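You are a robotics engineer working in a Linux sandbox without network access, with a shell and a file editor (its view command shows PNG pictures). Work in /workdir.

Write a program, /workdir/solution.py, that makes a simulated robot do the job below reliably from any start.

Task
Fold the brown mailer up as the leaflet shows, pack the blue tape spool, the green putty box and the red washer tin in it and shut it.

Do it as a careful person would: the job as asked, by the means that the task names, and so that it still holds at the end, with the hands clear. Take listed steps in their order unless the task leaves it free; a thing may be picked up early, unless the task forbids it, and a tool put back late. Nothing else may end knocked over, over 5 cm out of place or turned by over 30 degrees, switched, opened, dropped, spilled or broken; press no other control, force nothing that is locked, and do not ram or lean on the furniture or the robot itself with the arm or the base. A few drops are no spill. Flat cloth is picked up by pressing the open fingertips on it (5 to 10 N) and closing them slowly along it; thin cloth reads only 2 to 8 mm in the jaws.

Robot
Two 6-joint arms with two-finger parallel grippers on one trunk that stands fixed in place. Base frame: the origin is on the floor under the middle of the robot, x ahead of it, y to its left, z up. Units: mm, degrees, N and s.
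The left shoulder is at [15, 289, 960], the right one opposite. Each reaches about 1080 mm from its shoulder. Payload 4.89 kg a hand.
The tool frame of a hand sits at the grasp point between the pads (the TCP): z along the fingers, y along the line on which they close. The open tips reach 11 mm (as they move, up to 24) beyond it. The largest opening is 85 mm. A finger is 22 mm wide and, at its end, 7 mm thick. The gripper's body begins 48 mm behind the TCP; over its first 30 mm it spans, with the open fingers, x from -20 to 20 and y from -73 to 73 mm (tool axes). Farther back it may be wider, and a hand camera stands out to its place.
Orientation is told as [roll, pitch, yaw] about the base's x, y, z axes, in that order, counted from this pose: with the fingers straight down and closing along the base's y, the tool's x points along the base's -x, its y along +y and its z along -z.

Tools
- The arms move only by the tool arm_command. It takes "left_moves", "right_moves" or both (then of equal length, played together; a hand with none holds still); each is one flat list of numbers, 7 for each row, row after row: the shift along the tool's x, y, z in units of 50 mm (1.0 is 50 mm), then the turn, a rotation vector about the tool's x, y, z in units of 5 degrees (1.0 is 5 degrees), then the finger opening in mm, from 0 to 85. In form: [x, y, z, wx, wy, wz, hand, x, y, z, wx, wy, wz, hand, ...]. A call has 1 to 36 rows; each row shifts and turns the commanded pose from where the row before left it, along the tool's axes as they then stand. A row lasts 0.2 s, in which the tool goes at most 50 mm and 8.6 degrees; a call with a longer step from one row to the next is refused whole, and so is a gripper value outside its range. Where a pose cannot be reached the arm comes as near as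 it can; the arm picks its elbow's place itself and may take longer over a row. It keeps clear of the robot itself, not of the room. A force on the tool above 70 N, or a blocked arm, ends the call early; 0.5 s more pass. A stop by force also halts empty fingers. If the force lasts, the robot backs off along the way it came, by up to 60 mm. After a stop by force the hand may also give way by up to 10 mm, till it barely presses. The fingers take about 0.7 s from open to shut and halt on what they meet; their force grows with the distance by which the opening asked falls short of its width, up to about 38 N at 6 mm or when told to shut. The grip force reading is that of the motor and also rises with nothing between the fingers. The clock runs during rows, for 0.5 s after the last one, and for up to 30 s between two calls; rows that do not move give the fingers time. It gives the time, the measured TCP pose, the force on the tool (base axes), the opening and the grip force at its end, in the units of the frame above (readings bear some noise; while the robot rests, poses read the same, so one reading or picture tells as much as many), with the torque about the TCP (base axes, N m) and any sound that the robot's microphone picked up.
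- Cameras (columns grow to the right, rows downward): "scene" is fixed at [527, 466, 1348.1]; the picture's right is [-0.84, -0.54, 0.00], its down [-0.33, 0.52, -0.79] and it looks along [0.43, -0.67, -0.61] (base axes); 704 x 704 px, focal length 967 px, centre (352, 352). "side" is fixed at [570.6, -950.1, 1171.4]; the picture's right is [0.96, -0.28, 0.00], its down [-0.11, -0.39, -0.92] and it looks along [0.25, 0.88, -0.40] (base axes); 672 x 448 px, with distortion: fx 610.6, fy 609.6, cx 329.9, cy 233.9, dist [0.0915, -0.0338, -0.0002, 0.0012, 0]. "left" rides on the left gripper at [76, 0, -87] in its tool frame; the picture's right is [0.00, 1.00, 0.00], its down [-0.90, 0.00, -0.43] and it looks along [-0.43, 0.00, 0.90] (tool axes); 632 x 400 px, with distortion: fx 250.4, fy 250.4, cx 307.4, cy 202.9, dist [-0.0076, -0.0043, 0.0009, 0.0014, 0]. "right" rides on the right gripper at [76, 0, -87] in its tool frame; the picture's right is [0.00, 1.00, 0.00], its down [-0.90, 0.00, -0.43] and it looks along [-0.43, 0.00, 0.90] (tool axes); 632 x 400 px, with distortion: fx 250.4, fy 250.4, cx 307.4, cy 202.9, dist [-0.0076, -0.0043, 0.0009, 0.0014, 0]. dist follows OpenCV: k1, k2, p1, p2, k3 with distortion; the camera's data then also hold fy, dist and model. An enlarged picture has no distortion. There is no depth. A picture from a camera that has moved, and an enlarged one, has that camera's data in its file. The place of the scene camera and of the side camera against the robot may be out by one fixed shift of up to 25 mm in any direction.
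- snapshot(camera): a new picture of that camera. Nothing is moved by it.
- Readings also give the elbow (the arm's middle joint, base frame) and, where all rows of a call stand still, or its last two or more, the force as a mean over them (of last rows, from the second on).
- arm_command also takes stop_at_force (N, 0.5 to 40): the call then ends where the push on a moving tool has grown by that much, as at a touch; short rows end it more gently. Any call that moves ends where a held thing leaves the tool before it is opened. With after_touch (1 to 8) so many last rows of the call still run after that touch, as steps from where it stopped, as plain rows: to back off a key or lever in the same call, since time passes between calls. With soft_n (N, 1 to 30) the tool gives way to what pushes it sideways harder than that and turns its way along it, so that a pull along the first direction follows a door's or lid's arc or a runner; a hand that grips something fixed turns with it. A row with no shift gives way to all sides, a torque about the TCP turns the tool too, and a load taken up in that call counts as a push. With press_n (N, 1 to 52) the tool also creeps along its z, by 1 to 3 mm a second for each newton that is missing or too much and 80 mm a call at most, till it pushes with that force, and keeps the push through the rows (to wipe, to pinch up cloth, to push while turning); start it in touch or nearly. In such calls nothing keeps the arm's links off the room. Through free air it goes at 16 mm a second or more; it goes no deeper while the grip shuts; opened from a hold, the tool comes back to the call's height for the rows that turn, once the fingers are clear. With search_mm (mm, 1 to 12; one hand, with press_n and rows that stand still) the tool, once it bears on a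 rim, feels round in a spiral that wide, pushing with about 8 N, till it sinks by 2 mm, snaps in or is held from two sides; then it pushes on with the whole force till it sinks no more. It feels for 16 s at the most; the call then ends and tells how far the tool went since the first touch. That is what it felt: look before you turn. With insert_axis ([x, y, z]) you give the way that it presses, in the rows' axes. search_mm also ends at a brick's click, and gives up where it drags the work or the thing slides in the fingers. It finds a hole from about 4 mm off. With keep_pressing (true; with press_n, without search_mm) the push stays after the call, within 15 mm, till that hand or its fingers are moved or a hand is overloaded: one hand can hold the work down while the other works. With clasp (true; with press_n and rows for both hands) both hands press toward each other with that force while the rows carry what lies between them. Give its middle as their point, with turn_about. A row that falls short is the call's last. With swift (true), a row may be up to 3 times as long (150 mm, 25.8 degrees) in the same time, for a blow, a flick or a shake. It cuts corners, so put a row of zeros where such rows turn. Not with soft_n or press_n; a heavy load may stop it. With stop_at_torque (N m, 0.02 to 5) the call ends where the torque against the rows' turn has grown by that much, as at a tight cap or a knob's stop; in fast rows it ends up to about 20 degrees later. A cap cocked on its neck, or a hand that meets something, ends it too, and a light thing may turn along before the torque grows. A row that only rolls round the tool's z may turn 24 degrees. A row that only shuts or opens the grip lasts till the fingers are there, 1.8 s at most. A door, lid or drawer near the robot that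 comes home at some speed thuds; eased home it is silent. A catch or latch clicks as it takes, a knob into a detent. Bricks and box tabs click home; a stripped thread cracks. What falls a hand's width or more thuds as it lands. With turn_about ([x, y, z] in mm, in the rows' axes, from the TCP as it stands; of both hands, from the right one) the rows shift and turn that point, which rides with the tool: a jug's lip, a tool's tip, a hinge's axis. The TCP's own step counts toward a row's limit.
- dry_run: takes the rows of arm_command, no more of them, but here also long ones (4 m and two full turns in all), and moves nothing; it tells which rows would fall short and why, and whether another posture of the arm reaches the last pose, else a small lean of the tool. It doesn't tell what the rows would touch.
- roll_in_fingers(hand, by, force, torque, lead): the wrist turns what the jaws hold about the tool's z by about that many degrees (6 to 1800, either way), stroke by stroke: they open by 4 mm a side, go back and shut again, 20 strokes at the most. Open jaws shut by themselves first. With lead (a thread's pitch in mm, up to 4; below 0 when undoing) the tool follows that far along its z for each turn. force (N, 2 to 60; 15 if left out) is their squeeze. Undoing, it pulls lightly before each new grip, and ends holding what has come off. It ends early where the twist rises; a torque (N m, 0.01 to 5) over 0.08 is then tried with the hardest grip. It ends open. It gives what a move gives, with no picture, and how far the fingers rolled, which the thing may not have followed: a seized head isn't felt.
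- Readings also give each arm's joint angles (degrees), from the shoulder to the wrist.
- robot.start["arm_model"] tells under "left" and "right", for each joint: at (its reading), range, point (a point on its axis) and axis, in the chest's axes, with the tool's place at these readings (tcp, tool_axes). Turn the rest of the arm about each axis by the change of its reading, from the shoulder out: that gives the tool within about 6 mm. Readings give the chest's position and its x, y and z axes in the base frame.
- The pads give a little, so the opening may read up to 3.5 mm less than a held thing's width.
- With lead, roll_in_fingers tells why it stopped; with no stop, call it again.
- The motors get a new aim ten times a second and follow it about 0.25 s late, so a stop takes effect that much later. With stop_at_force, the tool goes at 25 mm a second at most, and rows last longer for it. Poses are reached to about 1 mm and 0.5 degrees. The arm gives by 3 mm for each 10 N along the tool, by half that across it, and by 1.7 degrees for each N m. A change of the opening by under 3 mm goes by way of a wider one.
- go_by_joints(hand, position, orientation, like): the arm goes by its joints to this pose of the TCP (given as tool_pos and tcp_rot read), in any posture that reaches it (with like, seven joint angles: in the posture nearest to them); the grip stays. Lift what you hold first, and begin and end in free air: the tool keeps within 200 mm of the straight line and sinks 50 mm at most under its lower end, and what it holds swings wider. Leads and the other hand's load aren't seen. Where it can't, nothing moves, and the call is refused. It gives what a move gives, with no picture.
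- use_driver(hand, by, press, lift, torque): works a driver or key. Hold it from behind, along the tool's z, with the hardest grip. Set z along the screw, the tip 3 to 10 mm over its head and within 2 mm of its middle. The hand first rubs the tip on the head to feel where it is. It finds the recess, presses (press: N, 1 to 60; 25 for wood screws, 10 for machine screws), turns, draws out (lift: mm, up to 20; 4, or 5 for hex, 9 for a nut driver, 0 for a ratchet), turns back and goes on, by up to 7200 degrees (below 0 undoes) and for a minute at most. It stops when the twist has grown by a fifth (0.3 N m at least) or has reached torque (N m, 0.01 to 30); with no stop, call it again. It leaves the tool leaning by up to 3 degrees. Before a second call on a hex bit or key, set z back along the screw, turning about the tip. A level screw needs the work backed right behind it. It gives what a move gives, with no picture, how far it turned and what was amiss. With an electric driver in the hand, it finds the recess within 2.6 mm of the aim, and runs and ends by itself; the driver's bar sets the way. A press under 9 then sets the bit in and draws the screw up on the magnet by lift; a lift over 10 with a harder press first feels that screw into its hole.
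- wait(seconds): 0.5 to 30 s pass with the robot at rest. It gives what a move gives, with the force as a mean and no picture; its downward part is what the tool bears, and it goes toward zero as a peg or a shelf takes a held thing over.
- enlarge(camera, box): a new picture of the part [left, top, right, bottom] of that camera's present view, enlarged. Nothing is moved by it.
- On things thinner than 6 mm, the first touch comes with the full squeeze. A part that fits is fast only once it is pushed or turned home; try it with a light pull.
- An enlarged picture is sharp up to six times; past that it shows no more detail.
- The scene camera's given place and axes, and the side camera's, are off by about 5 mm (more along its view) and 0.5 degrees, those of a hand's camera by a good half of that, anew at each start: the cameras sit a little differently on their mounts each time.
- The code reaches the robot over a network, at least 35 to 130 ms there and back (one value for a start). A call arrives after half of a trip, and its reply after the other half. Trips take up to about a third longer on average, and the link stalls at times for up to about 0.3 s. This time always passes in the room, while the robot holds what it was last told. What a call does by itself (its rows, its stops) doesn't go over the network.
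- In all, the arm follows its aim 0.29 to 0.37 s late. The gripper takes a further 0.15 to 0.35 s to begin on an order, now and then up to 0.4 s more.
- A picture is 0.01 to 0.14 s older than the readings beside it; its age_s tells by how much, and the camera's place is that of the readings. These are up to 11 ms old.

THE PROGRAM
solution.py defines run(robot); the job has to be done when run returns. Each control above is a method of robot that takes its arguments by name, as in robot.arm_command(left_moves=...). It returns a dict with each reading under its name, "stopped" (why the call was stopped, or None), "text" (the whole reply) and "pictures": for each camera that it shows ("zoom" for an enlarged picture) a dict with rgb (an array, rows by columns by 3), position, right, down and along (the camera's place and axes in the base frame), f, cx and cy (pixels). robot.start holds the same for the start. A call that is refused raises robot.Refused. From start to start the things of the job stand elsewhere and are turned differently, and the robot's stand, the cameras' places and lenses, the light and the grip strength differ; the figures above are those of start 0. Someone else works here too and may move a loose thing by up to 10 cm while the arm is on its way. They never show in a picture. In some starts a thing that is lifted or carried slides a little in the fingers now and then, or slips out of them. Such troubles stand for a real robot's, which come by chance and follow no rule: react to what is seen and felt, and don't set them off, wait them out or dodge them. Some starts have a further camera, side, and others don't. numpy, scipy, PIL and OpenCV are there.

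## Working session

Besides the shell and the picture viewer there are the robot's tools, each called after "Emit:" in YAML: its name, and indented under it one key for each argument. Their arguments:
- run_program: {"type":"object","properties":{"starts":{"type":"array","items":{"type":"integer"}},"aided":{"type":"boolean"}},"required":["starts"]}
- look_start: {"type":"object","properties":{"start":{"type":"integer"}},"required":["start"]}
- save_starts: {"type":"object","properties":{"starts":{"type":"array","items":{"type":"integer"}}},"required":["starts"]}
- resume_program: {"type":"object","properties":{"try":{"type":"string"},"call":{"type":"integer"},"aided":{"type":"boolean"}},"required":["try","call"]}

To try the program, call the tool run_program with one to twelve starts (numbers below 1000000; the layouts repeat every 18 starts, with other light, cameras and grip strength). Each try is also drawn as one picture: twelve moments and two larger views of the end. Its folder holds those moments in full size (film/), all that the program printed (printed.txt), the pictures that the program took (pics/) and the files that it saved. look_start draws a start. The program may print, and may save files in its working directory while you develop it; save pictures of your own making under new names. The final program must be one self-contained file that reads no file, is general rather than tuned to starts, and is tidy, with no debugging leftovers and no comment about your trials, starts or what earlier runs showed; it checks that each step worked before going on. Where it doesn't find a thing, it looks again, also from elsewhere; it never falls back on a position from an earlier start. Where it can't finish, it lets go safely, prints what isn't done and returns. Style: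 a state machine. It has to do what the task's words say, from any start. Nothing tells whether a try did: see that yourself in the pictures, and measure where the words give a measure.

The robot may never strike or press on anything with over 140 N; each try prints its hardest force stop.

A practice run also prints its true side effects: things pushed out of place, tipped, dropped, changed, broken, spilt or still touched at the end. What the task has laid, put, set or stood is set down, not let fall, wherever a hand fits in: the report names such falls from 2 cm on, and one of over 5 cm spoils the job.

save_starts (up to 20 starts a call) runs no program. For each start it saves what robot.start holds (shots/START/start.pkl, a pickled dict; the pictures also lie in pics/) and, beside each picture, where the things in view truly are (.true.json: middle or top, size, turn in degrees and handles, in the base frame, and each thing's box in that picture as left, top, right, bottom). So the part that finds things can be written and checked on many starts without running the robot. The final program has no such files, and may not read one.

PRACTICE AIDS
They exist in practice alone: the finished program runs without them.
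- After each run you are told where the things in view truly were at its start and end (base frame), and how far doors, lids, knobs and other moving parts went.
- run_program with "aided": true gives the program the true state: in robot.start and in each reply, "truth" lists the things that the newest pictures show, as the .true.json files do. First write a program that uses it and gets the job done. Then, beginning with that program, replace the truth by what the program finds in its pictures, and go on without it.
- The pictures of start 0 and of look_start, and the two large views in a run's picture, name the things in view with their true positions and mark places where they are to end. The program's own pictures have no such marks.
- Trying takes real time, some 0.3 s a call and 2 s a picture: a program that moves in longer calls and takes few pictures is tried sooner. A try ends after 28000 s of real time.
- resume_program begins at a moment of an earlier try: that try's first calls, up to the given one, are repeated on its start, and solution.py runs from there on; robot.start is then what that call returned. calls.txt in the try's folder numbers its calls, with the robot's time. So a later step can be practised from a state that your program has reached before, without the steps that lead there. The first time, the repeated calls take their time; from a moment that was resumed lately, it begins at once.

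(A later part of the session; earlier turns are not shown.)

Emit:
run_program:
  starts: [31,35,32,30,19,20,24,27]
  aided: true

```text
start 31: the program ran to its end; ended at 639 s after 327 calls; force stops 0; side effects: none; picture: runs/044_start31/film.png
truly, at the start (base frame, mm): brown mailer middle [778.0, -159.0, 721.0], turned -119.0 degrees; blue tape spool middle [762.0, 104.0, 728.0], turned 10.0 degrees; brown mailer inside top [782.0, -161.0, 723.0], turned -119.0 degrees; green putty box middle [1044.0, -367.0, 729.0], turned -34.0 degrees; red washer tin middle [981.0, 3.0, 728.0], turned -18.0 degrees; brown mailer right inner wall middle [688.0, -323.0, 721.0], turned to 0.0 degrees (shut 90.0, open 0.0); brown mailer left front ear middle [762.0, -20.0, 721.0], turned to -0.0 degrees (shut 90.0, open 0.0); brown mailer right front ear middle [652.0, -219.0, 721.0], turned to -0.0 degrees (shut 90.0, open 0.0); brown mailer right wall top middle [703.0, -295.0, 721.0], turned to 0.0 degrees (shut 90.0, open 0.0); brown mailer right outer wall middle [719.0, -266.0, 721.0], turned to -0.0 degrees (shut 90.0, open 0.0); yellow screen middle [787.0, 355.0, 741.0], turned -90.0 degrees; brown mailer front wall middle [706.0, -119.0, 721.0], turned to 0.0 degrees (shut 90.0, open 0.0); brown mailer left wall top middle [853.0, -24.0, 721.0], turned to 0.0 degrees (shut 90.0, open 0.0); brown mailer right back ear middle [795.0, -298.0, 721.0], turned to 0.0 degrees (shut 90.0, open 0.0); brown mailer left outer wall middle [838.0, -52.0, 721.0], turned to -0.0 degrees (shut 90.0, open 0.0); brown mailer left inner wall middle [869.0, 4.0, 721.0], turned to 0.0 degrees (shut 90.0, open 0.0)
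truly, at the end (base frame, mm): brown mailer middle [684.0, -170.0, 721.0], turned -91.0 degrees; blue tape spool middle [707.0, -126.0, 731.0], turned 36.0 degrees; brown mailer inside top [688.0, -170.0, 723.0], turned -91.0 degrees; green putty box middle [685.0, -227.0, 732.0], turned 6.0 degrees; red washer tin middle [662.0, -170.0, 731.0], turned 6.0 degrees; brown mailer right wall top middle [683.0, -260.0, 780.0], turned to 83.7 degrees (shut 90.0, open 0.0); brown mailer left wall top middle [685.0, -80.0, 780.0], turned to 83.2 degrees (shut 90.0, open 0.0); brown mailer right outer wall middle [683.0, -263.0, 751.0], turned to 89.5 degrees (shut 90.0, open 0.0); brown mailer left outer wall middle [685.0, -76.0, 751.0], turned to 89.5 degrees (shut 90.0, open 0.0); brown mailer right lid wing middle [683.0, -252.0, 756.0], turned to 89.6 degrees (shut 90.0, open 0.0); brown mailer left lid wing middle [686.0, -88.0, 756.0], turned to 91.3 degrees (shut 90.0, open 0.0); brown mailer right front ear middle [649.0, -259.0, 752.0], turned to 89.8 degrees (shut 90.0, open 0.0); brown mailer left front ear middle [651.0, -79.0, 752.0], turned to 89.8 degrees (shut 90.0, open 0.0); brown mailer right inner wall middle [683.0, -256.0, 752.0], turned to 95.6 degrees (shut 90.0, open 0.0); brown mailer left inner wall middle [685.0, -83.0, 752.0], turned to 96.1 degrees (shut 90.0, open 0.0); brown mailer right back ear middle [712.0, -260.0, 749.0], turned to 89.5 degrees (shut 90.0, open 0.0)
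truly, parts that move: brown mailer right inner wall turns from 90 (shut) to 0 (open) degrees: 0 at the start, 0 to 108.9 on the way, 95.6 at the end; brown mailer left front ear turns from 90 (shut) to 0 (open) degrees: -0 at the start, -0 to 154.5 on the way, 89.8 at the end; brown mailer right front ear turns from 90 (shut) to 0 (open) degrees: -0 at the start, -0 to 157.6 on the way, 89.8 at the end; brown mailer right wall top turns from 90 (shut) to 0 (open) degrees: 0 at the start, -0.1 to 89.6 on the way, 83.7 at the end; brown mailer right outer wall turns from 90 (shut) to 0 (open) degrees: -0 at the start, -0 to 90.4 on the way, 89.5 at the end; brown mailer front wall turns from 90 (shut) to 0 (open) degrees: 0 at the start, -0.1 to 89.4 on the way, 83 at the end; brown mailer left wall top turns from 90 (shut) to 0 (open) degrees: 0 at the start, -0.2 to 99.2 on the way, 83.2 at the end; brown mailer right back ear turns from 90 (shut) to 0 (open) degrees: 0 at the start, -35.8 to 141.9 on the way, 89.5 at the end
The mailer is folded, packed and shut.

start 35: the program ran to its end; ended at 595 s after 278 calls; force stops 0; side effects: none; picture: runs/044_start35/film.png
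truly, at the start (base frame, mm): brown mailer middle [692.0, -206.0, 721.0], turned -107.0 degrees; blue tape spool middle [915.0, -11.0, 728.0], turned 25.0 degrees; brown mailer inside top [696.0, -207.0, 723.0], turned -107.0 degrees; green putty box middle [893.0, -397.0, 729.0], turned 154.0 degrees; red washer tin middle [794.0, 152.0, 728.0], turned -27.0 degrees; brown mailer right front ear middle [580.0, -289.0, 721.0], turned to -0.0 degrees (shut 90.0, open 0.0); brown mailer right inner wall middle [636.0, -384.0, 721.0], turned to 0.0 degrees (shut 90.0, open 0.0); brown mailer right wall top middle [646.0, -353.0, 721.0], turned to 0.0 degrees (shut 90.0, open 0.0); brown mailer right outer wall middle [655.0, -322.0, 721.0], turned to -0.0 degrees (shut 90.0, open 0.0); brown mailer front wall middle [613.0, -181.0, 721.0], turned to 0.0 degrees (shut 90.0, open 0.0); brown mailer left front ear middle [648.0, -73.0, 721.0], turned to -0.0 degrees (shut 90.0, open 0.0); brown mailer right back ear middle [736.0, -338.0, 721.0], turned to 0.0 degrees (shut 90.0, open 0.0); brown mailer left inner wall middle [748.0, -27.0, 721.0], turned to 0.0 degrees (shut 90.0, open 0.0); brown mailer left wall top middle [739.0, -58.0, 721.0], turned to 0.0 degrees (shut 90.0, open 0.0); brown mailer left outer wall middle [729.0, -89.0, 721.0], turned to -0.0 degrees (shut 90.0, open 0.0); yellow screen middle [687.0, 355.0, 741.0], turned -90.0 degrees
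truly, at the end (base frame, mm): brown mailer middle [678.0, -169.0, 721.0], turned -90.0 degrees; blue tape spool middle [699.0, -125.0, 731.0], turned 55.0 degrees; brown mailer inside top [682.0, -169.0, 723.0], turned -90.0 degrees; green putty box middle [681.0, -228.0, 732.0], turned -174.0 degrees; red washer tin middle [659.0, -169.0, 731.0], turned -7.0 degrees; brown mailer left wall top middle [677.0, -79.0, 780.0], turned to 85.7 degrees (shut 90.0, open 0.0); brown mailer right wall top middle [679.0, -259.0, 780.0], turned to 88.2 degrees (shut 90.0, open 0.0); brown mailer left outer wall middle [677.0, -75.0, 751.0], turned to 89.5 degrees (shut 90.0, open 0.0); brown mailer left lid wing middle [678.0, -87.0, 756.0], turned to 90.9 degrees (shut 90.0, open 0.0); brown mailer left front ear middle [644.0, -79.0, 752.0], turned to 89.4 degrees (shut 90.0, open 0.0); brown mailer right outer wall middle [679.0, -262.0, 751.0], turned to 89.5 degrees (shut 90.0, open 0.0); brown mailer left inner wall middle [677.0, -82.0, 752.0], turned to 93.9 degrees (shut 90.0, open 0.0); brown mailer right lid wing middle [679.0, -251.0, 756.0], turned to 90.4 degrees (shut 90.0, open 0.0); brown mailer right front ear middle [645.0, -259.0, 752.0], turned to 89.4 degrees (shut 90.0, open 0.0); brown mailer right inner wall middle [679.0, -255.0, 751.0], turned to 91.1 degrees (shut 90.0, open 0.0); brown mailer left back ear middle [707.0, -79.0, 749.0], turned to 89.5 degrees (shut 90.0, open 0.0)
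truly, parts that move: brown mailer right front ear turns from 90 (shut) to 0 (open) degrees: -0 at the start, -0 to 154.3 on the way, 89.4 at the end; brown mailer right inner wall turns from 90 (shut) to 0 (open) degrees: 0 at the start, 0 to 101.8 on the way, 91.1 at the end; brown mailer right wall top turns from 90 (shut) to 0 (open) degrees: 0 at the start, -0.2 to 95.9 on the way, 88.2 at the end; brown mailer right outer wall turns from 90 (shut) to 0 (open) degrees: -0 at the start, -0 to 90.4 on the way, 89.5 at the end; brown mailer front wall turns from 90 (shut) to 0 (open) degrees: 0 at the start, -0.1 to 89.6 on the way, 83.5 at the end; brown mailer left front ear turns from 90 (shut) to 0 (open) degrees: -0 at the start, -0 to 152.6 on the way, 89.4 at the end; brown mailer right back ear turns from 90 (shut) to 0 (open) degrees: 0 at the start, -34.3 to 149.1 on the way, 89.5 at the end; brown mailer left inner wall turns from 90 (shut) to 0 (open) degrees: 0 at the start, 0 to 109.3 on the way, 93.9 at the end
The mailer is folded, packed and shut.

start 32: the program ran to its end; ended at 811 s after 460 calls; force stops 0; side effects: none; picture: runs/044_start32/film.png
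truly, at the start (base frame, mm): brown mailer middle [746.0, -256.0, 721.0], turned 18.0 degrees; blue tape spool middle [777.0, 155.0, 728.0], turned 142.0 degrees; brown mailer inside top [745.0, -252.0, 723.0], turned 18.0 degrees; green putty box middle [847.0, -404.0, 729.0], turned 173.0 degrees; red washer tin middle [927.0, 39.0, 728.0], turned -141.0 degrees; brown mailer left inner wall middle [569.0, -313.0, 721.0], turned to -0.0 degrees (shut 90.0, open 0.0); brown mailer left wall top middle [599.0, -304.0, 721.0], turned to -0.0 degrees (shut 90.0, open 0.0); brown mailer left outer wall middle [630.0, -294.0, 721.0], turned to -0.0 degrees (shut 90.0, open 0.0); brown mailer left front ear middle [663.0, -369.0, 721.0], turned to -0.0 degrees (shut 90.0, open 0.0); brown mailer left back ear middle [613.0, -213.0, 721.0], turned to 0.0 degrees (shut 90.0, open 0.0); brown mailer tuck flap middle [672.0, -26.0, 721.0], turned to -0.0 degrees (shut 90.0, open 0.0); brown mailer left lid wing middle [597.0, -131.0, 721.0], turned to 0.0 degrees (shut 90.0, open 0.0); brown mailer lid middle [696.0, -100.0, 721.0], turned to -0.0 degrees (shut 90.0, open 0.0); brown mailer front wall middle [772.0, -335.0, 721.0], turned to 0.0 degrees (shut 90.0, open 0.0); brown mailer back wall middle [721.0, -177.0, 721.0], turned to -0.0 degrees (shut 90.0, open 0.0); yellow screen middle [737.0, 355.0, 741.0], turned -90.0 degrees
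truly, at the end (base frame, mm): brown mailer middle [711.0, -186.0, 721.0], turned -94.0 degrees; blue tape spool middle [738.0, -159.0, 731.0], turned 168.0 degrees; brown mailer inside top [715.0, -186.0, 723.0], turned -94.0 degrees; green putty box middle [689.0, -167.0, 732.0], turned -115.0 degrees; red washer tin middle [927.0, 39.0, 728.0], turned -141.0 degrees; brown mailer right lid wing middle [764.0, -293.0, 832.0], turned to 1.1 degrees (shut 90.0, open 0.0); brown mailer left lid wing middle [778.0, -87.0, 832.0], turned to 0.2 degrees (shut 90.0, open 0.0); brown mailer right wall top middle [705.0, -276.0, 780.0], turned to 87.0 degrees (shut 90.0, open 0.0); brown mailer right outer wall middle [705.0, -279.0, 751.0], turned to 89.5 degrees (shut 90.0, open 0.0); brown mailer right front ear middle [673.0, -274.0, 751.0], turned to 89.4 degrees (shut 90.0, open 0.0); brown mailer right inner wall middle [705.0, -272.0, 751.0], turned to 92.3 degrees (shut 90.0, open 0.0); brown mailer right back ear middle [737.0, -278.0, 750.0], turned to 89.4 degrees (shut 90.0, open 0.0); brown mailer tuck flap middle [776.0, -190.0, 909.0], turned to 0.1 degrees (shut 90.0, open 0.0); brown mailer left wall top middle [717.0, -96.0, 780.0], turned to 86.7 degrees (shut 90.0, open 0.0); yellow screen middle [795.0, 355.0, 741.0], turned -90.0 degrees; yellow screen middle [853.0, 355.0, 741.0], turned -90.0 degrees
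truly, parts that move: brown mailer left inner wall turns from 90 (shut) to 0 (open) degrees: -0 at the start, -0 to 99.1 on the way, 92.6 at the end; brown mailer left wall top turns from 90 (shut) to 0 (open) degrees: -0 at the start, -0.2 to 99.4 on the way, 86.7 at the end; brown mailer left outer wall turns from 90 (shut) to 0 (open) degrees: -0 at the start, -0 to 90.4 on the way, 89.5 at the end; brown mailer left front ear turns from 90 (shut) to 0 (open) degrees: -0 at the start, -0 to 148.6 on the way, 89.4 at the end; brown mailer left back ear turns from 90 (shut) to 0 (open) degrees: 0 at the start, -24 to 152.3 on the way, 89.4 at the end; brown mailer tuck flap turns from 90 (shut) to 0 (open) degrees: -0 at the start, -0 to 0.1 on the way, 0.1 at the end; brown mailer left lid wing turns from 90 (shut) to 0 (open) degrees: 0 at the start, 0 to 0.2 on the way, 0.2 at the end; brown mailer lid turns from 90 (shut) to 0 (open) degrees: -0 at the start, -0.2 to 9.1 on the way, -0.1 at the end
Not done: the step 'pack' and all after it, so the mailer is not shut. Packed: ['blue tape spool', 'green putty box'].

start 30: the program ran to its end; ended at 586 s after 267 calls; force stops 0; side effects: none; picture: runs/044_start30/film.png
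truly, at the start (base frame, mm): brown mailer middle [688.0, -134.0, 721.0], turned -107.0 degrees; blue tape spool middle [723.0, 144.0, 728.0], turned -110.0 degrees; brown mailer inside top [692.0, -135.0, 723.0], turned -107.0 degrees; green putty box middle [1036.0, -411.0, 729.0], turned 0.0 degrees; red washer tin middle [880.0, 63.0, 728.0], turned 29.0 degrees; yellow screen middle [737.0, 355.0, 741.0], turned -90.0 degrees; yellow screen middle [795.0, 355.0, 741.0], turned -90.0 degrees; brown mailer right inner wall middle [633.0, -312.0, 721.0], turned to 0.0 degrees (shut 90.0, open 0.0); brown mailer right wall top middle [642.0, -282.0, 721.0], turned to 0.0 degrees (shut 90.0, open 0.0); screen board middle [795.0, 355.0, 729.0], turned -90.0 degrees; brown mailer right outer wall middle [652.0, -251.0, 721.0], turned to -0.0 degrees (shut 90.0, open 0.0); brown mailer right front ear middle [577.0, -218.0, 721.0], turned to -0.0 degrees (shut 90.0, open 0.0); brown mailer left inner wall middle [744.0, 44.0, 721.0], turned to 0.0 degrees (shut 90.0, open 0.0); yellow screen middle [853.0, 355.0, 741.0], turned -90.0 degrees; brown mailer right back ear middle [732.0, -267.0, 721.0], turned to 0.0 degrees (shut 90.0, open 0.0); brown mailer left wall top middle [735.0, 14.0, 721.0], turned to 0.0 degrees (shut 90.0, open 0.0)
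truly, at the end (base frame, mm): brown mailer middle [682.0, -167.0, 721.0], turned -91.0 degrees; blue tape spool middle [708.0, -121.0, 731.0], turned -89.0 degrees; brown mailer inside top [686.0, -167.0, 723.0], turned -91.0 degrees; green putty box middle [688.0, -224.0, 732.0], turned 6.0 degrees; red washer tin middle [663.0, -166.0, 731.0], turned 52.0 degrees; brown mailer left wall top middle [683.0, -77.0, 780.0], turned to 83.7 degrees (shut 90.0, open 0.0); brown mailer right wall top middle [681.0, -257.0, 780.0], turned to 86.6 degrees (shut 90.0, open 0.0); brown mailer left outer wall middle [683.0, -74.0, 751.0], turned to 89.5 degrees (shut 90.0, open 0.0); brown mailer left lid wing middle [683.0, -85.0, 757.0], turned to 90.1 degrees (shut 90.0, open 0.0); brown mailer right outer wall middle [681.0, -261.0, 751.0], turned to 89.5 degrees (shut 90.0, open 0.0); brown mailer left front ear middle [649.0, -77.0, 752.0], turned to 89.4 degrees (shut 90.0, open 0.0); brown mailer right lid wing middle [681.0, -249.0, 757.0], turned to 90.8 degrees (shut 90.0, open 0.0); brown mailer left inner wall middle [683.0, -81.0, 752.0], turned to 95.5 degrees (shut 90.0, open 0.0); brown mailer right front ear middle [647.0, -257.0, 752.0], turned to 89.6 degrees (shut 90.0, open 0.0); brown mailer right inner wall middle [681.0, -254.0, 751.0], turned to 92.7 degrees (shut 90.0, open 0.0); brown mailer left back ear middle [713.0, -77.0, 749.0], turned to 89.5 degrees (shut 90.0, open 0.0)
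truly, parts that move: brown mailer right inner wall turns from 90 (shut) to 0 (open) degrees: 0 at the start, 0 to 109.7 on the way, 92.7 at the end; brown mailer right wall top turns from 90 (shut) to 0 (open) degrees: 0 at the start, -0.2 to 99 on the way, 86.6 at the end; brown mailer right outer wall turns from 90 (shut) to 0 (open) degrees: -0 at the start, -0 to 90.4 on the way, 89.5 at the end; brown mailer right front ear turns from 90 (shut) to 0 (open) degrees: -0 at the start, -0 to 155.2 on the way, 89.6 at the end; brown mailer left inner wall turns from 90 (shut) to 0 (open) degrees: 0 at the start, 0 to 109 on the way, 95.5 at the end; brown mailer right back ear turns from 90 (shut) to 0 (open) degrees: 0 at the start, -35.9 to 149.4 on the way, 89.5 at the end; brown mailer left wall top turns from 90 (shut) to 0 (open) degrees: 0 at the start, -0.1 to 99.3 on the way, 83.7 at the end; brown mailer right lid wing turns from 90 (shut) to 0 (open) degrees: 0 at the start, 0 to 153.9 on the way, 90.8 at the end
The mailer is folded, packed and shut.

start 19: the program ran to its end; ended at 607 s after 298 calls; force stops 0; side effects: none; picture: runs/044_start19/film.png
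truly, at the start (base frame, mm): brown mailer middle [715.0, -234.0, 721.0], turned -87.0 degrees; blue tape spool middle [997.0, -26.0, 728.0], turned 142.0 degrees; brown mailer inside top [719.0, -234.0, 723.0], turned -87.0 degrees; green putty box middle [947.0, -469.0, 729.0], turned -3.0 degrees; red washer tin middle [876.0, 116.0, 728.0], turned 68.0 degrees; brown mailer left inner wall middle [707.0, -48.0, 721.0], turned to 0.0 degrees (shut 90.0, open 0.0); brown mailer left wall top middle [709.0, -80.0, 721.0], turned to 0.0 degrees (shut 90.0, open 0.0); brown mailer right front ear middle [639.0, -352.0, 721.0], turned to -0.0 degrees (shut 90.0, open 0.0); brown mailer left outer wall middle [710.0, -112.0, 721.0], turned to -0.0 degrees (shut 90.0, open 0.0); brown mailer left front ear middle [629.0, -125.0, 721.0], turned to -0.0 degrees (shut 90.0, open 0.0); brown mailer front wall middle [633.0, -238.0, 721.0], turned to -0.0 degrees (shut 90.0, open 0.0); yellow screen middle [787.0, 305.0, 741.0], turned -90.0 degrees; brown mailer right outer wall middle [721.0, -357.0, 721.0], turned to -0.0 degrees (shut 90.0, open 0.0); brown mailer right wall top middle [722.0, -389.0, 721.0], turned to 0.0 degrees (shut 90.0, open 0.0); brown mailer right inner wall middle [724.0, -421.0, 721.0], turned to 0.0 degrees (shut 90.0, open 0.0); brown mailer left back ear middle [792.0, -117.0, 721.0], turned to 0.0 degrees (shut 90.0, open 0.0)
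truly, at the end (base frame, mm): brown mailer middle [681.0, -173.0, 721.0], turned -89.0 degrees; blue tape spool middle [703.0, -129.0, 731.0], turned 170.0 degrees; brown mailer inside top [685.0, -173.0, 723.0], turned -89.0 degrees; green putty box middle [683.0, -231.0, 732.0], turned 8.0 degrees; red washer tin middle [662.0, -173.0, 731.0], turned 89.0 degrees; brown mailer right wall top middle [682.0, -264.0, 780.0], turned to 85.8 degrees (shut 90.0, open 0.0); brown mailer left wall top middle [680.0, -83.0, 780.0], turned to 84.9 degrees (shut 90.0, open 0.0); brown mailer right outer wall middle [682.0, -267.0, 751.0], turned to 89.5 degrees (shut 90.0, open 0.0); brown mailer left outer wall middle [680.0, -80.0, 751.0], turned to 89.5 degrees (shut 90.0, open 0.0); brown mailer right lid wing middle [682.0, -255.0, 756.0], turned to 89.9 degrees (shut 90.0, open 0.0); brown mailer right front ear middle [648.0, -264.0, 752.0], turned to 89.7 degrees (shut 90.0, open 0.0); brown mailer left lid wing middle [681.0, -93.0, 756.0], turned to 93.4 degrees (shut 90.0, open 0.0); brown mailer left front ear middle [646.0, -84.0, 752.0], turned to 89.7 degrees (shut 90.0, open 0.0); brown mailer right inner wall middle [682.0, -260.0, 752.0], turned to 93.5 degrees (shut 90.0, open 0.0); brown mailer left inner wall middle [680.0, -87.0, 752.0], turned to 94.4 degrees (shut 90.0, open 0.0); brown mailer right back ear middle [711.0, -263.0, 749.0], turned to 89.5 degrees (shut 90.0, open 0.0)
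truly, parts that move: brown mailer left inner wall turns from 90 (shut) to 0 (open) degrees: 0 at the start, 0 to 106.2 on the way, 94.4 at the end; brown mailer left wall top turns from 90 (shut) to 0 (open) degrees: 0 at the start, -0.2 to 99.5 on the way, 84.9 at the end; brown mailer right front ear turns from 90 (shut) to 0 (open) degrees: -0 at the start, -0 to 149.3 on the way, 89.7 at the end; brown mailer left outer wall turns from 90 (shut) to 0 (open) degrees: -0 at the start, -0 to 90.4 on the way, 89.5 at the end; brown mailer left front ear turns from 90 (shut) to 0 (open) degrees: -0 at the start, -0.1 to 152.1 on the way, 89.7 at the end; brown mailer front wall turns from 90 (shut) to 0 (open) degrees: -0 at the start, -0.3 to 89.4 on the way, 83.2 at the end; brown mailer right outer wall turns from 90 (shut) to 0 (open) degrees: -0 at the start, -0.1 to 90.4 on the way, 89.5 at the end; brown mailer right wall top turns from 90 (shut) to 0 (open) degrees: 0 at the start, -0.2 to 90.5 on the way, 85.8 at the end
The mailer is folded, packed and shut.

start 20: the program ran to its end; ended at 615 s after 275 calls; force stops 0; side effects: none; picture: runs/044_start20/film.png
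truly, at the start (base frame, mm): brown mailer middle [761.0, -304.0, 721.0], turned -73.0 degrees; blue tape spool middle [881.0, 124.0, 728.0], turned 109.0 degrees; brown mailer inside top [765.0, -303.0, 723.0], turned -73.0 degrees; green putty box middle [912.0, -446.0, 729.0], turned -89.0 degrees; red washer tin middle [869.0, -60.0, 728.0], turned 1.0 degrees; brown mailer front wall middle [682.0, -327.0, 721.0], turned to 0.0 degrees (shut 90.0, open 0.0); brown mailer left front ear middle [650.0, -218.0, 721.0], turned to -0.0 degrees (shut 90.0, open 0.0); brown mailer right front ear middle [715.0, -436.0, 721.0], turned to -0.0 degrees (shut 90.0, open 0.0); brown mailer left inner wall middle [708.0, -125.0, 721.0], turned to 0.0 degrees (shut 90.0, open 0.0); brown mailer left outer wall middle [726.0, -186.0, 721.0], turned to -0.0 degrees (shut 90.0, open 0.0); brown mailer left wall top middle [717.0, -155.0, 721.0], turned to 0.0 degrees (shut 90.0, open 0.0); brown mailer right outer wall middle [796.0, -421.0, 721.0], turned to -0.0 degrees (shut 90.0, open 0.0); yellow screen middle [737.0, 305.0, 741.0], turned -90.0 degrees; brown mailer right wall top middle [805.0, -452.0, 721.0], turned to 0.0 degrees (shut 90.0, open 0.0); brown mailer right inner wall middle [814.0, -483.0, 721.0], turned to 0.0 degrees (shut 90.0, open 0.0); yellow screen middle [795.0, 305.0, 741.0], turned -90.0 degrees
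truly, at the end (base frame, mm): brown mailer middle [681.0, -164.0, 721.0], turned -90.0 degrees; blue tape spool middle [705.0, -121.0, 731.0], turned 128.0 degrees; brown mailer inside top [685.0, -164.0, 723.0], turned -90.0 degrees; green putty box middle [683.0, -224.0, 732.0], turned 5.0 degrees; red washer tin middle [663.0, -164.0, 731.0], turned 62.0 degrees; brown mailer left wall top middle [681.0, -74.0, 780.0], turned to 83.3 degrees (shut 90.0, open 0.0); brown mailer right wall top middle [681.0, -254.0, 780.0], turned to 88.1 degrees (shut 90.0, open 0.0); brown mailer left outer wall middle [681.0, -71.0, 751.0], turned to 89.5 degrees (shut 90.0, open 0.0); brown mailer left front ear middle [647.0, -74.0, 752.0], turned to 89.4 degrees (shut 90.0, open 0.0); brown mailer right outer wall middle [681.0, -258.0, 751.0], turned to 89.5 degrees (shut 90.0, open 0.0); brown mailer left lid wing middle [681.0, -84.0, 757.0], turned to 94.1 degrees (shut 90.0, open 0.0); brown mailer right lid wing middle [681.0, -247.0, 757.0], turned to 88.9 degrees (shut 90.0, open 0.0); brown mailer left inner wall middle [681.0, -78.0, 752.0], turned to 95.9 degrees (shut 90.0, open 0.0); brown mailer right front ear middle [647.0, -254.0, 752.0], turned to 89.4 degrees (shut 90.0, open 0.0); brown mailer right inner wall middle [681.0, -251.0, 751.0], turned to 91.2 degrees (shut 90.0, open 0.0); brown mailer left back ear middle [711.0, -74.0, 749.0], turned to 89.5 degrees (shut 90.0, open 0.0)
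truly, parts that move: brown mailer front wall turns from 90 (shut) to 0 (open) degrees: 0 at the start, -0.2 to 89.2 on the way, 83.5 at the end; brown mailer left front ear turns from 90 (shut) to 0 (open) degrees: -0 at the start, -0 to 149.9 on the way, 89.4 at the end; brown mailer right front ear turns from 90 (shut) to 0 (open) degrees: -0 at the start, -0 to 150.9 on the way, 89.4 at the end; brown mailer left inner wall turns from 90 (shut) to 0 (open) degrees: 0 at the start, 0 to 109.4 on the way, 95.9 at the end; brown mailer left outer wall turns from 90 (shut) to 0 (open) degrees: -0 at the start, -0 to 90.3 on the way, 89.5 at the end; brown mailer left wall top turns from 90 (shut) to 0 (open) degrees: 0 at the start, -0.2 to 99.1 on the way, 83.3 at the end; brown mailer right outer wall turns from 90 (shut) to 0 (open) degrees: -0 at the start, -0 to 90.4 on the way, 89.5 at the end; brown mailer right wall top turns from 90 (shut) to 0 (open) degrees: 0 at the start, -0.2 to 97.3 on the way, 88.1 at the end
The mailer is folded, packed and shut.

start 24: the program ran to its end; ended at 592 s after 267 calls; force stops 0; side effects: none; picture: runs/044_start24/film.png
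truly, at the start (base frame, mm): brown mailer middle [673.0, -175.0, 721.0], turned -91.0 degrees; blue tape spool middle [871.0, 153.0, 728.0], turned -26.0 degrees; brown mailer inside top [677.0, -175.0, 723.0], turned -91.0 degrees; green putty box middle [812.0, -443.0, 729.0], turned 46.0 degrees; red washer tin middle [951.0, 4.0, 728.0], turned -87.0 degrees; yellow screen middle [737.0, 305.0, 741.0], turned -90.0 degrees; yellow screen middle [795.0, 305.0, 741.0], turned -90.0 degrees; screen board middle [795.0, 305.0, 729.0], turned -90.0 degrees; brown mailer right inner wall middle [670.0, -361.0, 721.0], turned to 0.0 degrees (shut 90.0, open 0.0); yellow screen middle [853.0, 305.0, 741.0], turned -90.0 degrees; flush cap middle [755.0, 400.0, 733.0], turned -90.0 degrees; brown mailer right wall top middle [670.0, -330.0, 721.0], turned to 0.0 degrees (shut 90.0, open 0.0); brown mailer left inner wall middle [676.0, 12.0, 721.0], turned to 0.0 degrees (shut 90.0, open 0.0); red nozzle middle [680.0, 416.0, 731.0], turned -90.0 degrees; brown mailer right outer wall middle [671.0, -297.0, 721.0], turned to -0.0 degrees (shut 90.0, open 0.0); brown mailer left wall top middle [675.0, -20.0, 721.0], turned to 0.0 degrees (shut 90.0, open 0.0)
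truly, at the end (base frame, mm): brown mailer middle [670.0, -167.0, 721.0], turned -92.0 degrees; blue tape spool middle [697.0, -123.0, 731.0], turned -15.0 degrees; brown mailer inside top [674.0, -167.0, 723.0], turned -92.0 degrees; green putty box middle [671.0, -225.0, 732.0], turned 5.0 degrees; red washer tin middle [652.0, -166.0, 731.0], turned -64.0 degrees; brown mailer left wall top middle [673.0, -77.0, 780.0], turned to 83.6 degrees (shut 90.0, open 0.0); brown mailer right wall top middle [668.0, -257.0, 780.0], turned to 83.3 degrees (shut 90.0, open 0.0); brown mailer left outer wall middle [673.0, -73.0, 751.0], turned to 89.5 degrees (shut 90.0, open 0.0); brown mailer right outer wall middle [668.0, -260.0, 751.0], turned to 89.5 degrees (shut 90.0, open 0.0); brown mailer left front ear middle [639.0, -76.0, 752.0], turned to 89.7 degrees (shut 90.0, open 0.0); brown mailer left lid wing middle [673.0, -86.0, 756.0], turned to 91.7 degrees (shut 90.0, open 0.0); brown mailer right front ear middle [634.0, -256.0, 752.0], turned to 89.8 degrees (shut 90.0, open 0.0); brown mailer right lid wing middle [669.0, -248.0, 756.0], turned to 92.1 degrees (shut 90.0, open 0.0); brown mailer left inner wall middle [672.0, -81.0, 752.0], turned to 95.6 degrees (shut 90.0, open 0.0); brown mailer right inner wall middle [668.0, -253.0, 752.0], turned to 95.9 degrees (shut 90.0, open 0.0); brown mailer left back ear middle [702.0, -78.0, 749.0], turned to 89.5 degrees (shut 90.0, open 0.0)
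truly, parts that move: brown mailer right inner wall turns from 90 (shut) to 0 (open) degrees: 0 at the start, 0 to 109.6 on the way, 95.9 at the end; brown mailer right wall top turns from 90 (shut) to 0 (open) degrees: 0 at the start, -0.2 to 90.5 on the way, 83.3 at the end; brown mailer left inner wall turns from 90 (shut) to 0 (open) degrees: 0 at the start, 0 to 108.4 on the way, 95.6 at the end; brown mailer right outer wall turns from 90 (shut) to 0 (open) degrees: -0 at the start, -0 to 90.4 on the way, 89.5 at the end; brown mailer left wall top turns from 90 (shut) to 0 (open) degrees: 0 at the start, 0 to 99.2 on the way, 83.6 at the end; brown mailer right back ear turns from 90 (shut) to 0 (open) degrees: 0 at the start, -34.6 to 148.5 on the way, 89.5 at the end; brown mailer right lid wing turns from 90 (shut) to 0 (open) degrees: 0 at the start, 0 to 156 on the way, 92.1 at the end; brown mailer back wall turns from 90 (shut) to 0 (open) degrees: -0 at the start, -0.2 to 150.6 on the way, 91.3 at the end
The mailer is folded, packed and shut.

start 27: the program ran to its end; ended at 659 s after 336 calls; force stops 0; side effects: none; picture: runs/044_start27/film.png
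truly, at the start (base frame, mm): brown mailer middle [736.0, -153.0, 721.0], turned -108.0 degrees; blue tape spool middle [1005.0, 178.0, 728.0], turned -6.0 degrees; brown mailer inside top [740.0, -154.0, 723.0], turned -108.0 degrees; green putty box middle [885.0, -360.0, 729.0], turned 55.0 degrees; red washer tin middle [933.0, 7.0, 728.0], turned -9.0 degrees; brown mailer right front ear middle [624.0, -236.0, 721.0], turned to -0.0 degrees (shut 90.0, open 0.0); brown mailer front wall middle [658.0, -128.0, 721.0], turned to 0.0 degrees (shut 90.0, open 0.0); brown mailer right wall top middle [689.0, -300.0, 721.0], turned to 0.0 degrees (shut 90.0, open 0.0); brown mailer right outer wall middle [699.0, -270.0, 721.0], turned to -0.0 degrees (shut 90.0, open 0.0); brown mailer right inner wall middle [680.0, -331.0, 721.0], turned to 0.0 degrees (shut 90.0, open 0.0); brown mailer left front ear middle [693.0, -20.0, 721.0], turned to -0.0 degrees (shut 90.0, open 0.0); brown mailer left inner wall middle [793.0, 25.0, 721.0], turned to 0.0 degrees (shut 90.0, open 0.0); yellow screen middle [787.0, 405.0, 741.0], turned -90.0 degrees; brown mailer left wall top middle [784.0, -6.0, 721.0], turned to 0.0 degrees (shut 90.0, open 0.0); brown mailer left outer wall middle [774.0, -36.0, 721.0], turned to -0.0 degrees (shut 90.0, open 0.0); brown mailer right back ear middle [780.0, -286.0, 721.0], turned to 0.0 degrees (shut 90.0, open 0.0)
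truly, at the end (base frame, mm): brown mailer middle [702.0, -158.0, 721.0], turned -91.0 degrees; blue tape spool middle [725.0, -114.0, 731.0], turned 38.0 degrees; brown mailer inside top [706.0, -158.0, 723.0], turned -91.0 degrees; green putty box middle [704.0, -216.0, 732.0], turned 5.0 degrees; red washer tin middle [682.0, -158.0, 731.0], turned 16.0 degrees; brown mailer left wall top middle [703.0, -68.0, 780.0], turned to 87.9 degrees (shut 90.0, open 0.0); brown mailer right wall top middle [701.0, -248.0, 780.0], turned to 86.2 degrees (shut 90.0, open 0.0); brown mailer left outer wall middle [703.0, -64.0, 751.0], turned to 89.5 degrees (shut 90.0, open 0.0); brown mailer left front ear middle [670.0, -67.0, 752.0], turned to 89.4 degrees (shut 90.0, open 0.0); brown mailer left lid wing middle [704.0, -76.0, 756.0], turned to 90.3 degrees (shut 90.0, open 0.0); brown mailer right outer wall middle [701.0, -251.0, 751.0], turned to 89.5 degrees (shut 90.0, open 0.0); brown mailer right front ear middle [667.0, -247.0, 752.0], turned to 89.4 degrees (shut 90.0, open 0.0); brown mailer right lid wing middle [701.0, -239.0, 757.0], turned to 93.5 degrees (shut 90.0, open 0.0); brown mailer left inner wall middle [703.0, -71.0, 751.0], turned to 91.4 degrees (shut 90.0, open 0.0); brown mailer right inner wall middle [701.0, -244.0, 751.0], turned to 93.1 degrees (shut 90.0, open 0.0); brown mailer left back ear middle [733.0, -68.0, 749.0], turned to 89.5 degrees (shut 90.0, open 0.0)
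truly, parts that move: brown mailer right front ear turns from 90 (shut) to 0 (open) degrees: -0 at the start, -0 to 148.4 on the way, 89.4 at the end; brown mailer front wall turns from 90 (shut) to 0 (open) degrees: 0 at the start, -0.1 to 89.5 on the way, 83.5 at the end; brown mailer right wall top turns from 90 (shut) to 0 (open) degrees: 0 at the start, -0.3 to 99.3 on the way, 86.2 at the end; brown mailer right outer wall turns from 90 (shut) to 0 (open) degrees: -0 at the start, -0 to 90.4 on the way, 89.5 at the end; brown mailer right inner wall turns from 90 (shut) to 0 (open) degrees: 0 at the start, 0 to 98.7 on the way, 93.1 at the end; brown mailer left front ear turns from 90 (shut) to 0 (open) degrees: -0 at the start, -0 to 148.5 on the way, 89.4 at the end; brown mailer left inner wall turns from 90 (shut) to 0 (open) degrees: 0 at the start, 0 to 98.8 on the way, 91.4 at the end; brown mailer left wall top turns from 90 (shut) to 0 (open) degrees: 0 at the start, -0.2 to 99.5 on the way, 87.9 at the end
The mailer is folded, packed and shut.
```

```bash
cd /workdir && ls && ls runs | tail -12 && ls runs/044_start32 | head -50 && cat dev/s.sh && wc -l src/*.py
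```

```text
dev
m.png
m_scene.png
pics
runs
shots
solution.py
src
start0
042_start35
043_start30
043_start31
043_start35
044_start19
044_start20
044_start24
044_start27
044_start30
044_start31
044_start32
044_start35
calls.txt
film
film.png
fit_003.pkl
fit_016.pkl
fit_019.pkl
fit_028.pkl
fit_031.pkl
fit_040.pkl
fit_049.pkl
fit_058.pkl
fit_067.pkl
fit_076.pkl
fit_085.pkl
fit_103.pkl
fit_113.pkl
fit_131.pkl
fit_137.pkl
fit_148.pkl
fit_154.pkl
fit_162.pkl
fit_168.pkl
fit_176.pkl
fit_201.pkl
fit_206.pkl
fit_226.pkl
fit_230.pkl
fit_255.pkl
fit_274.pkl
fit_295.pkl
fit_307.pkl
fit_319.pkl
fit_331.pkl
fit_343.pkl
fit_355.pkl
fit_364.pkl
fit_373.pkl
fit_382.pkl
fit_391.pkl
fit_400.pkl
fit_409.pkl
fit_418.pkl
fit_427.pkl
fit_436.pkl
fit_445.pkl
fit_454.pkl
log.txt
pics
printed.txt
solution.py
#!/bin/bash
# summary of a run's log
grep -E "^(==| fit|TROUBLE|Trace|[A-Za-z]*Error)|!" $1/log.txt | sed -E 's/stopped in row ([0-9]+) \([a-z ]*\): the force on the tool changed.*/touch/; s/ (lbe|lfe|rbe|rfe)(8[89]|9[01])//g' | cut -c1-${2:-150}
  182 src/1_geometry.py
  201 src/2_vision.py
   99 src/3_arms.py
  142 src/4_poses.py
  637 src/5_job.py
 1261 total
```

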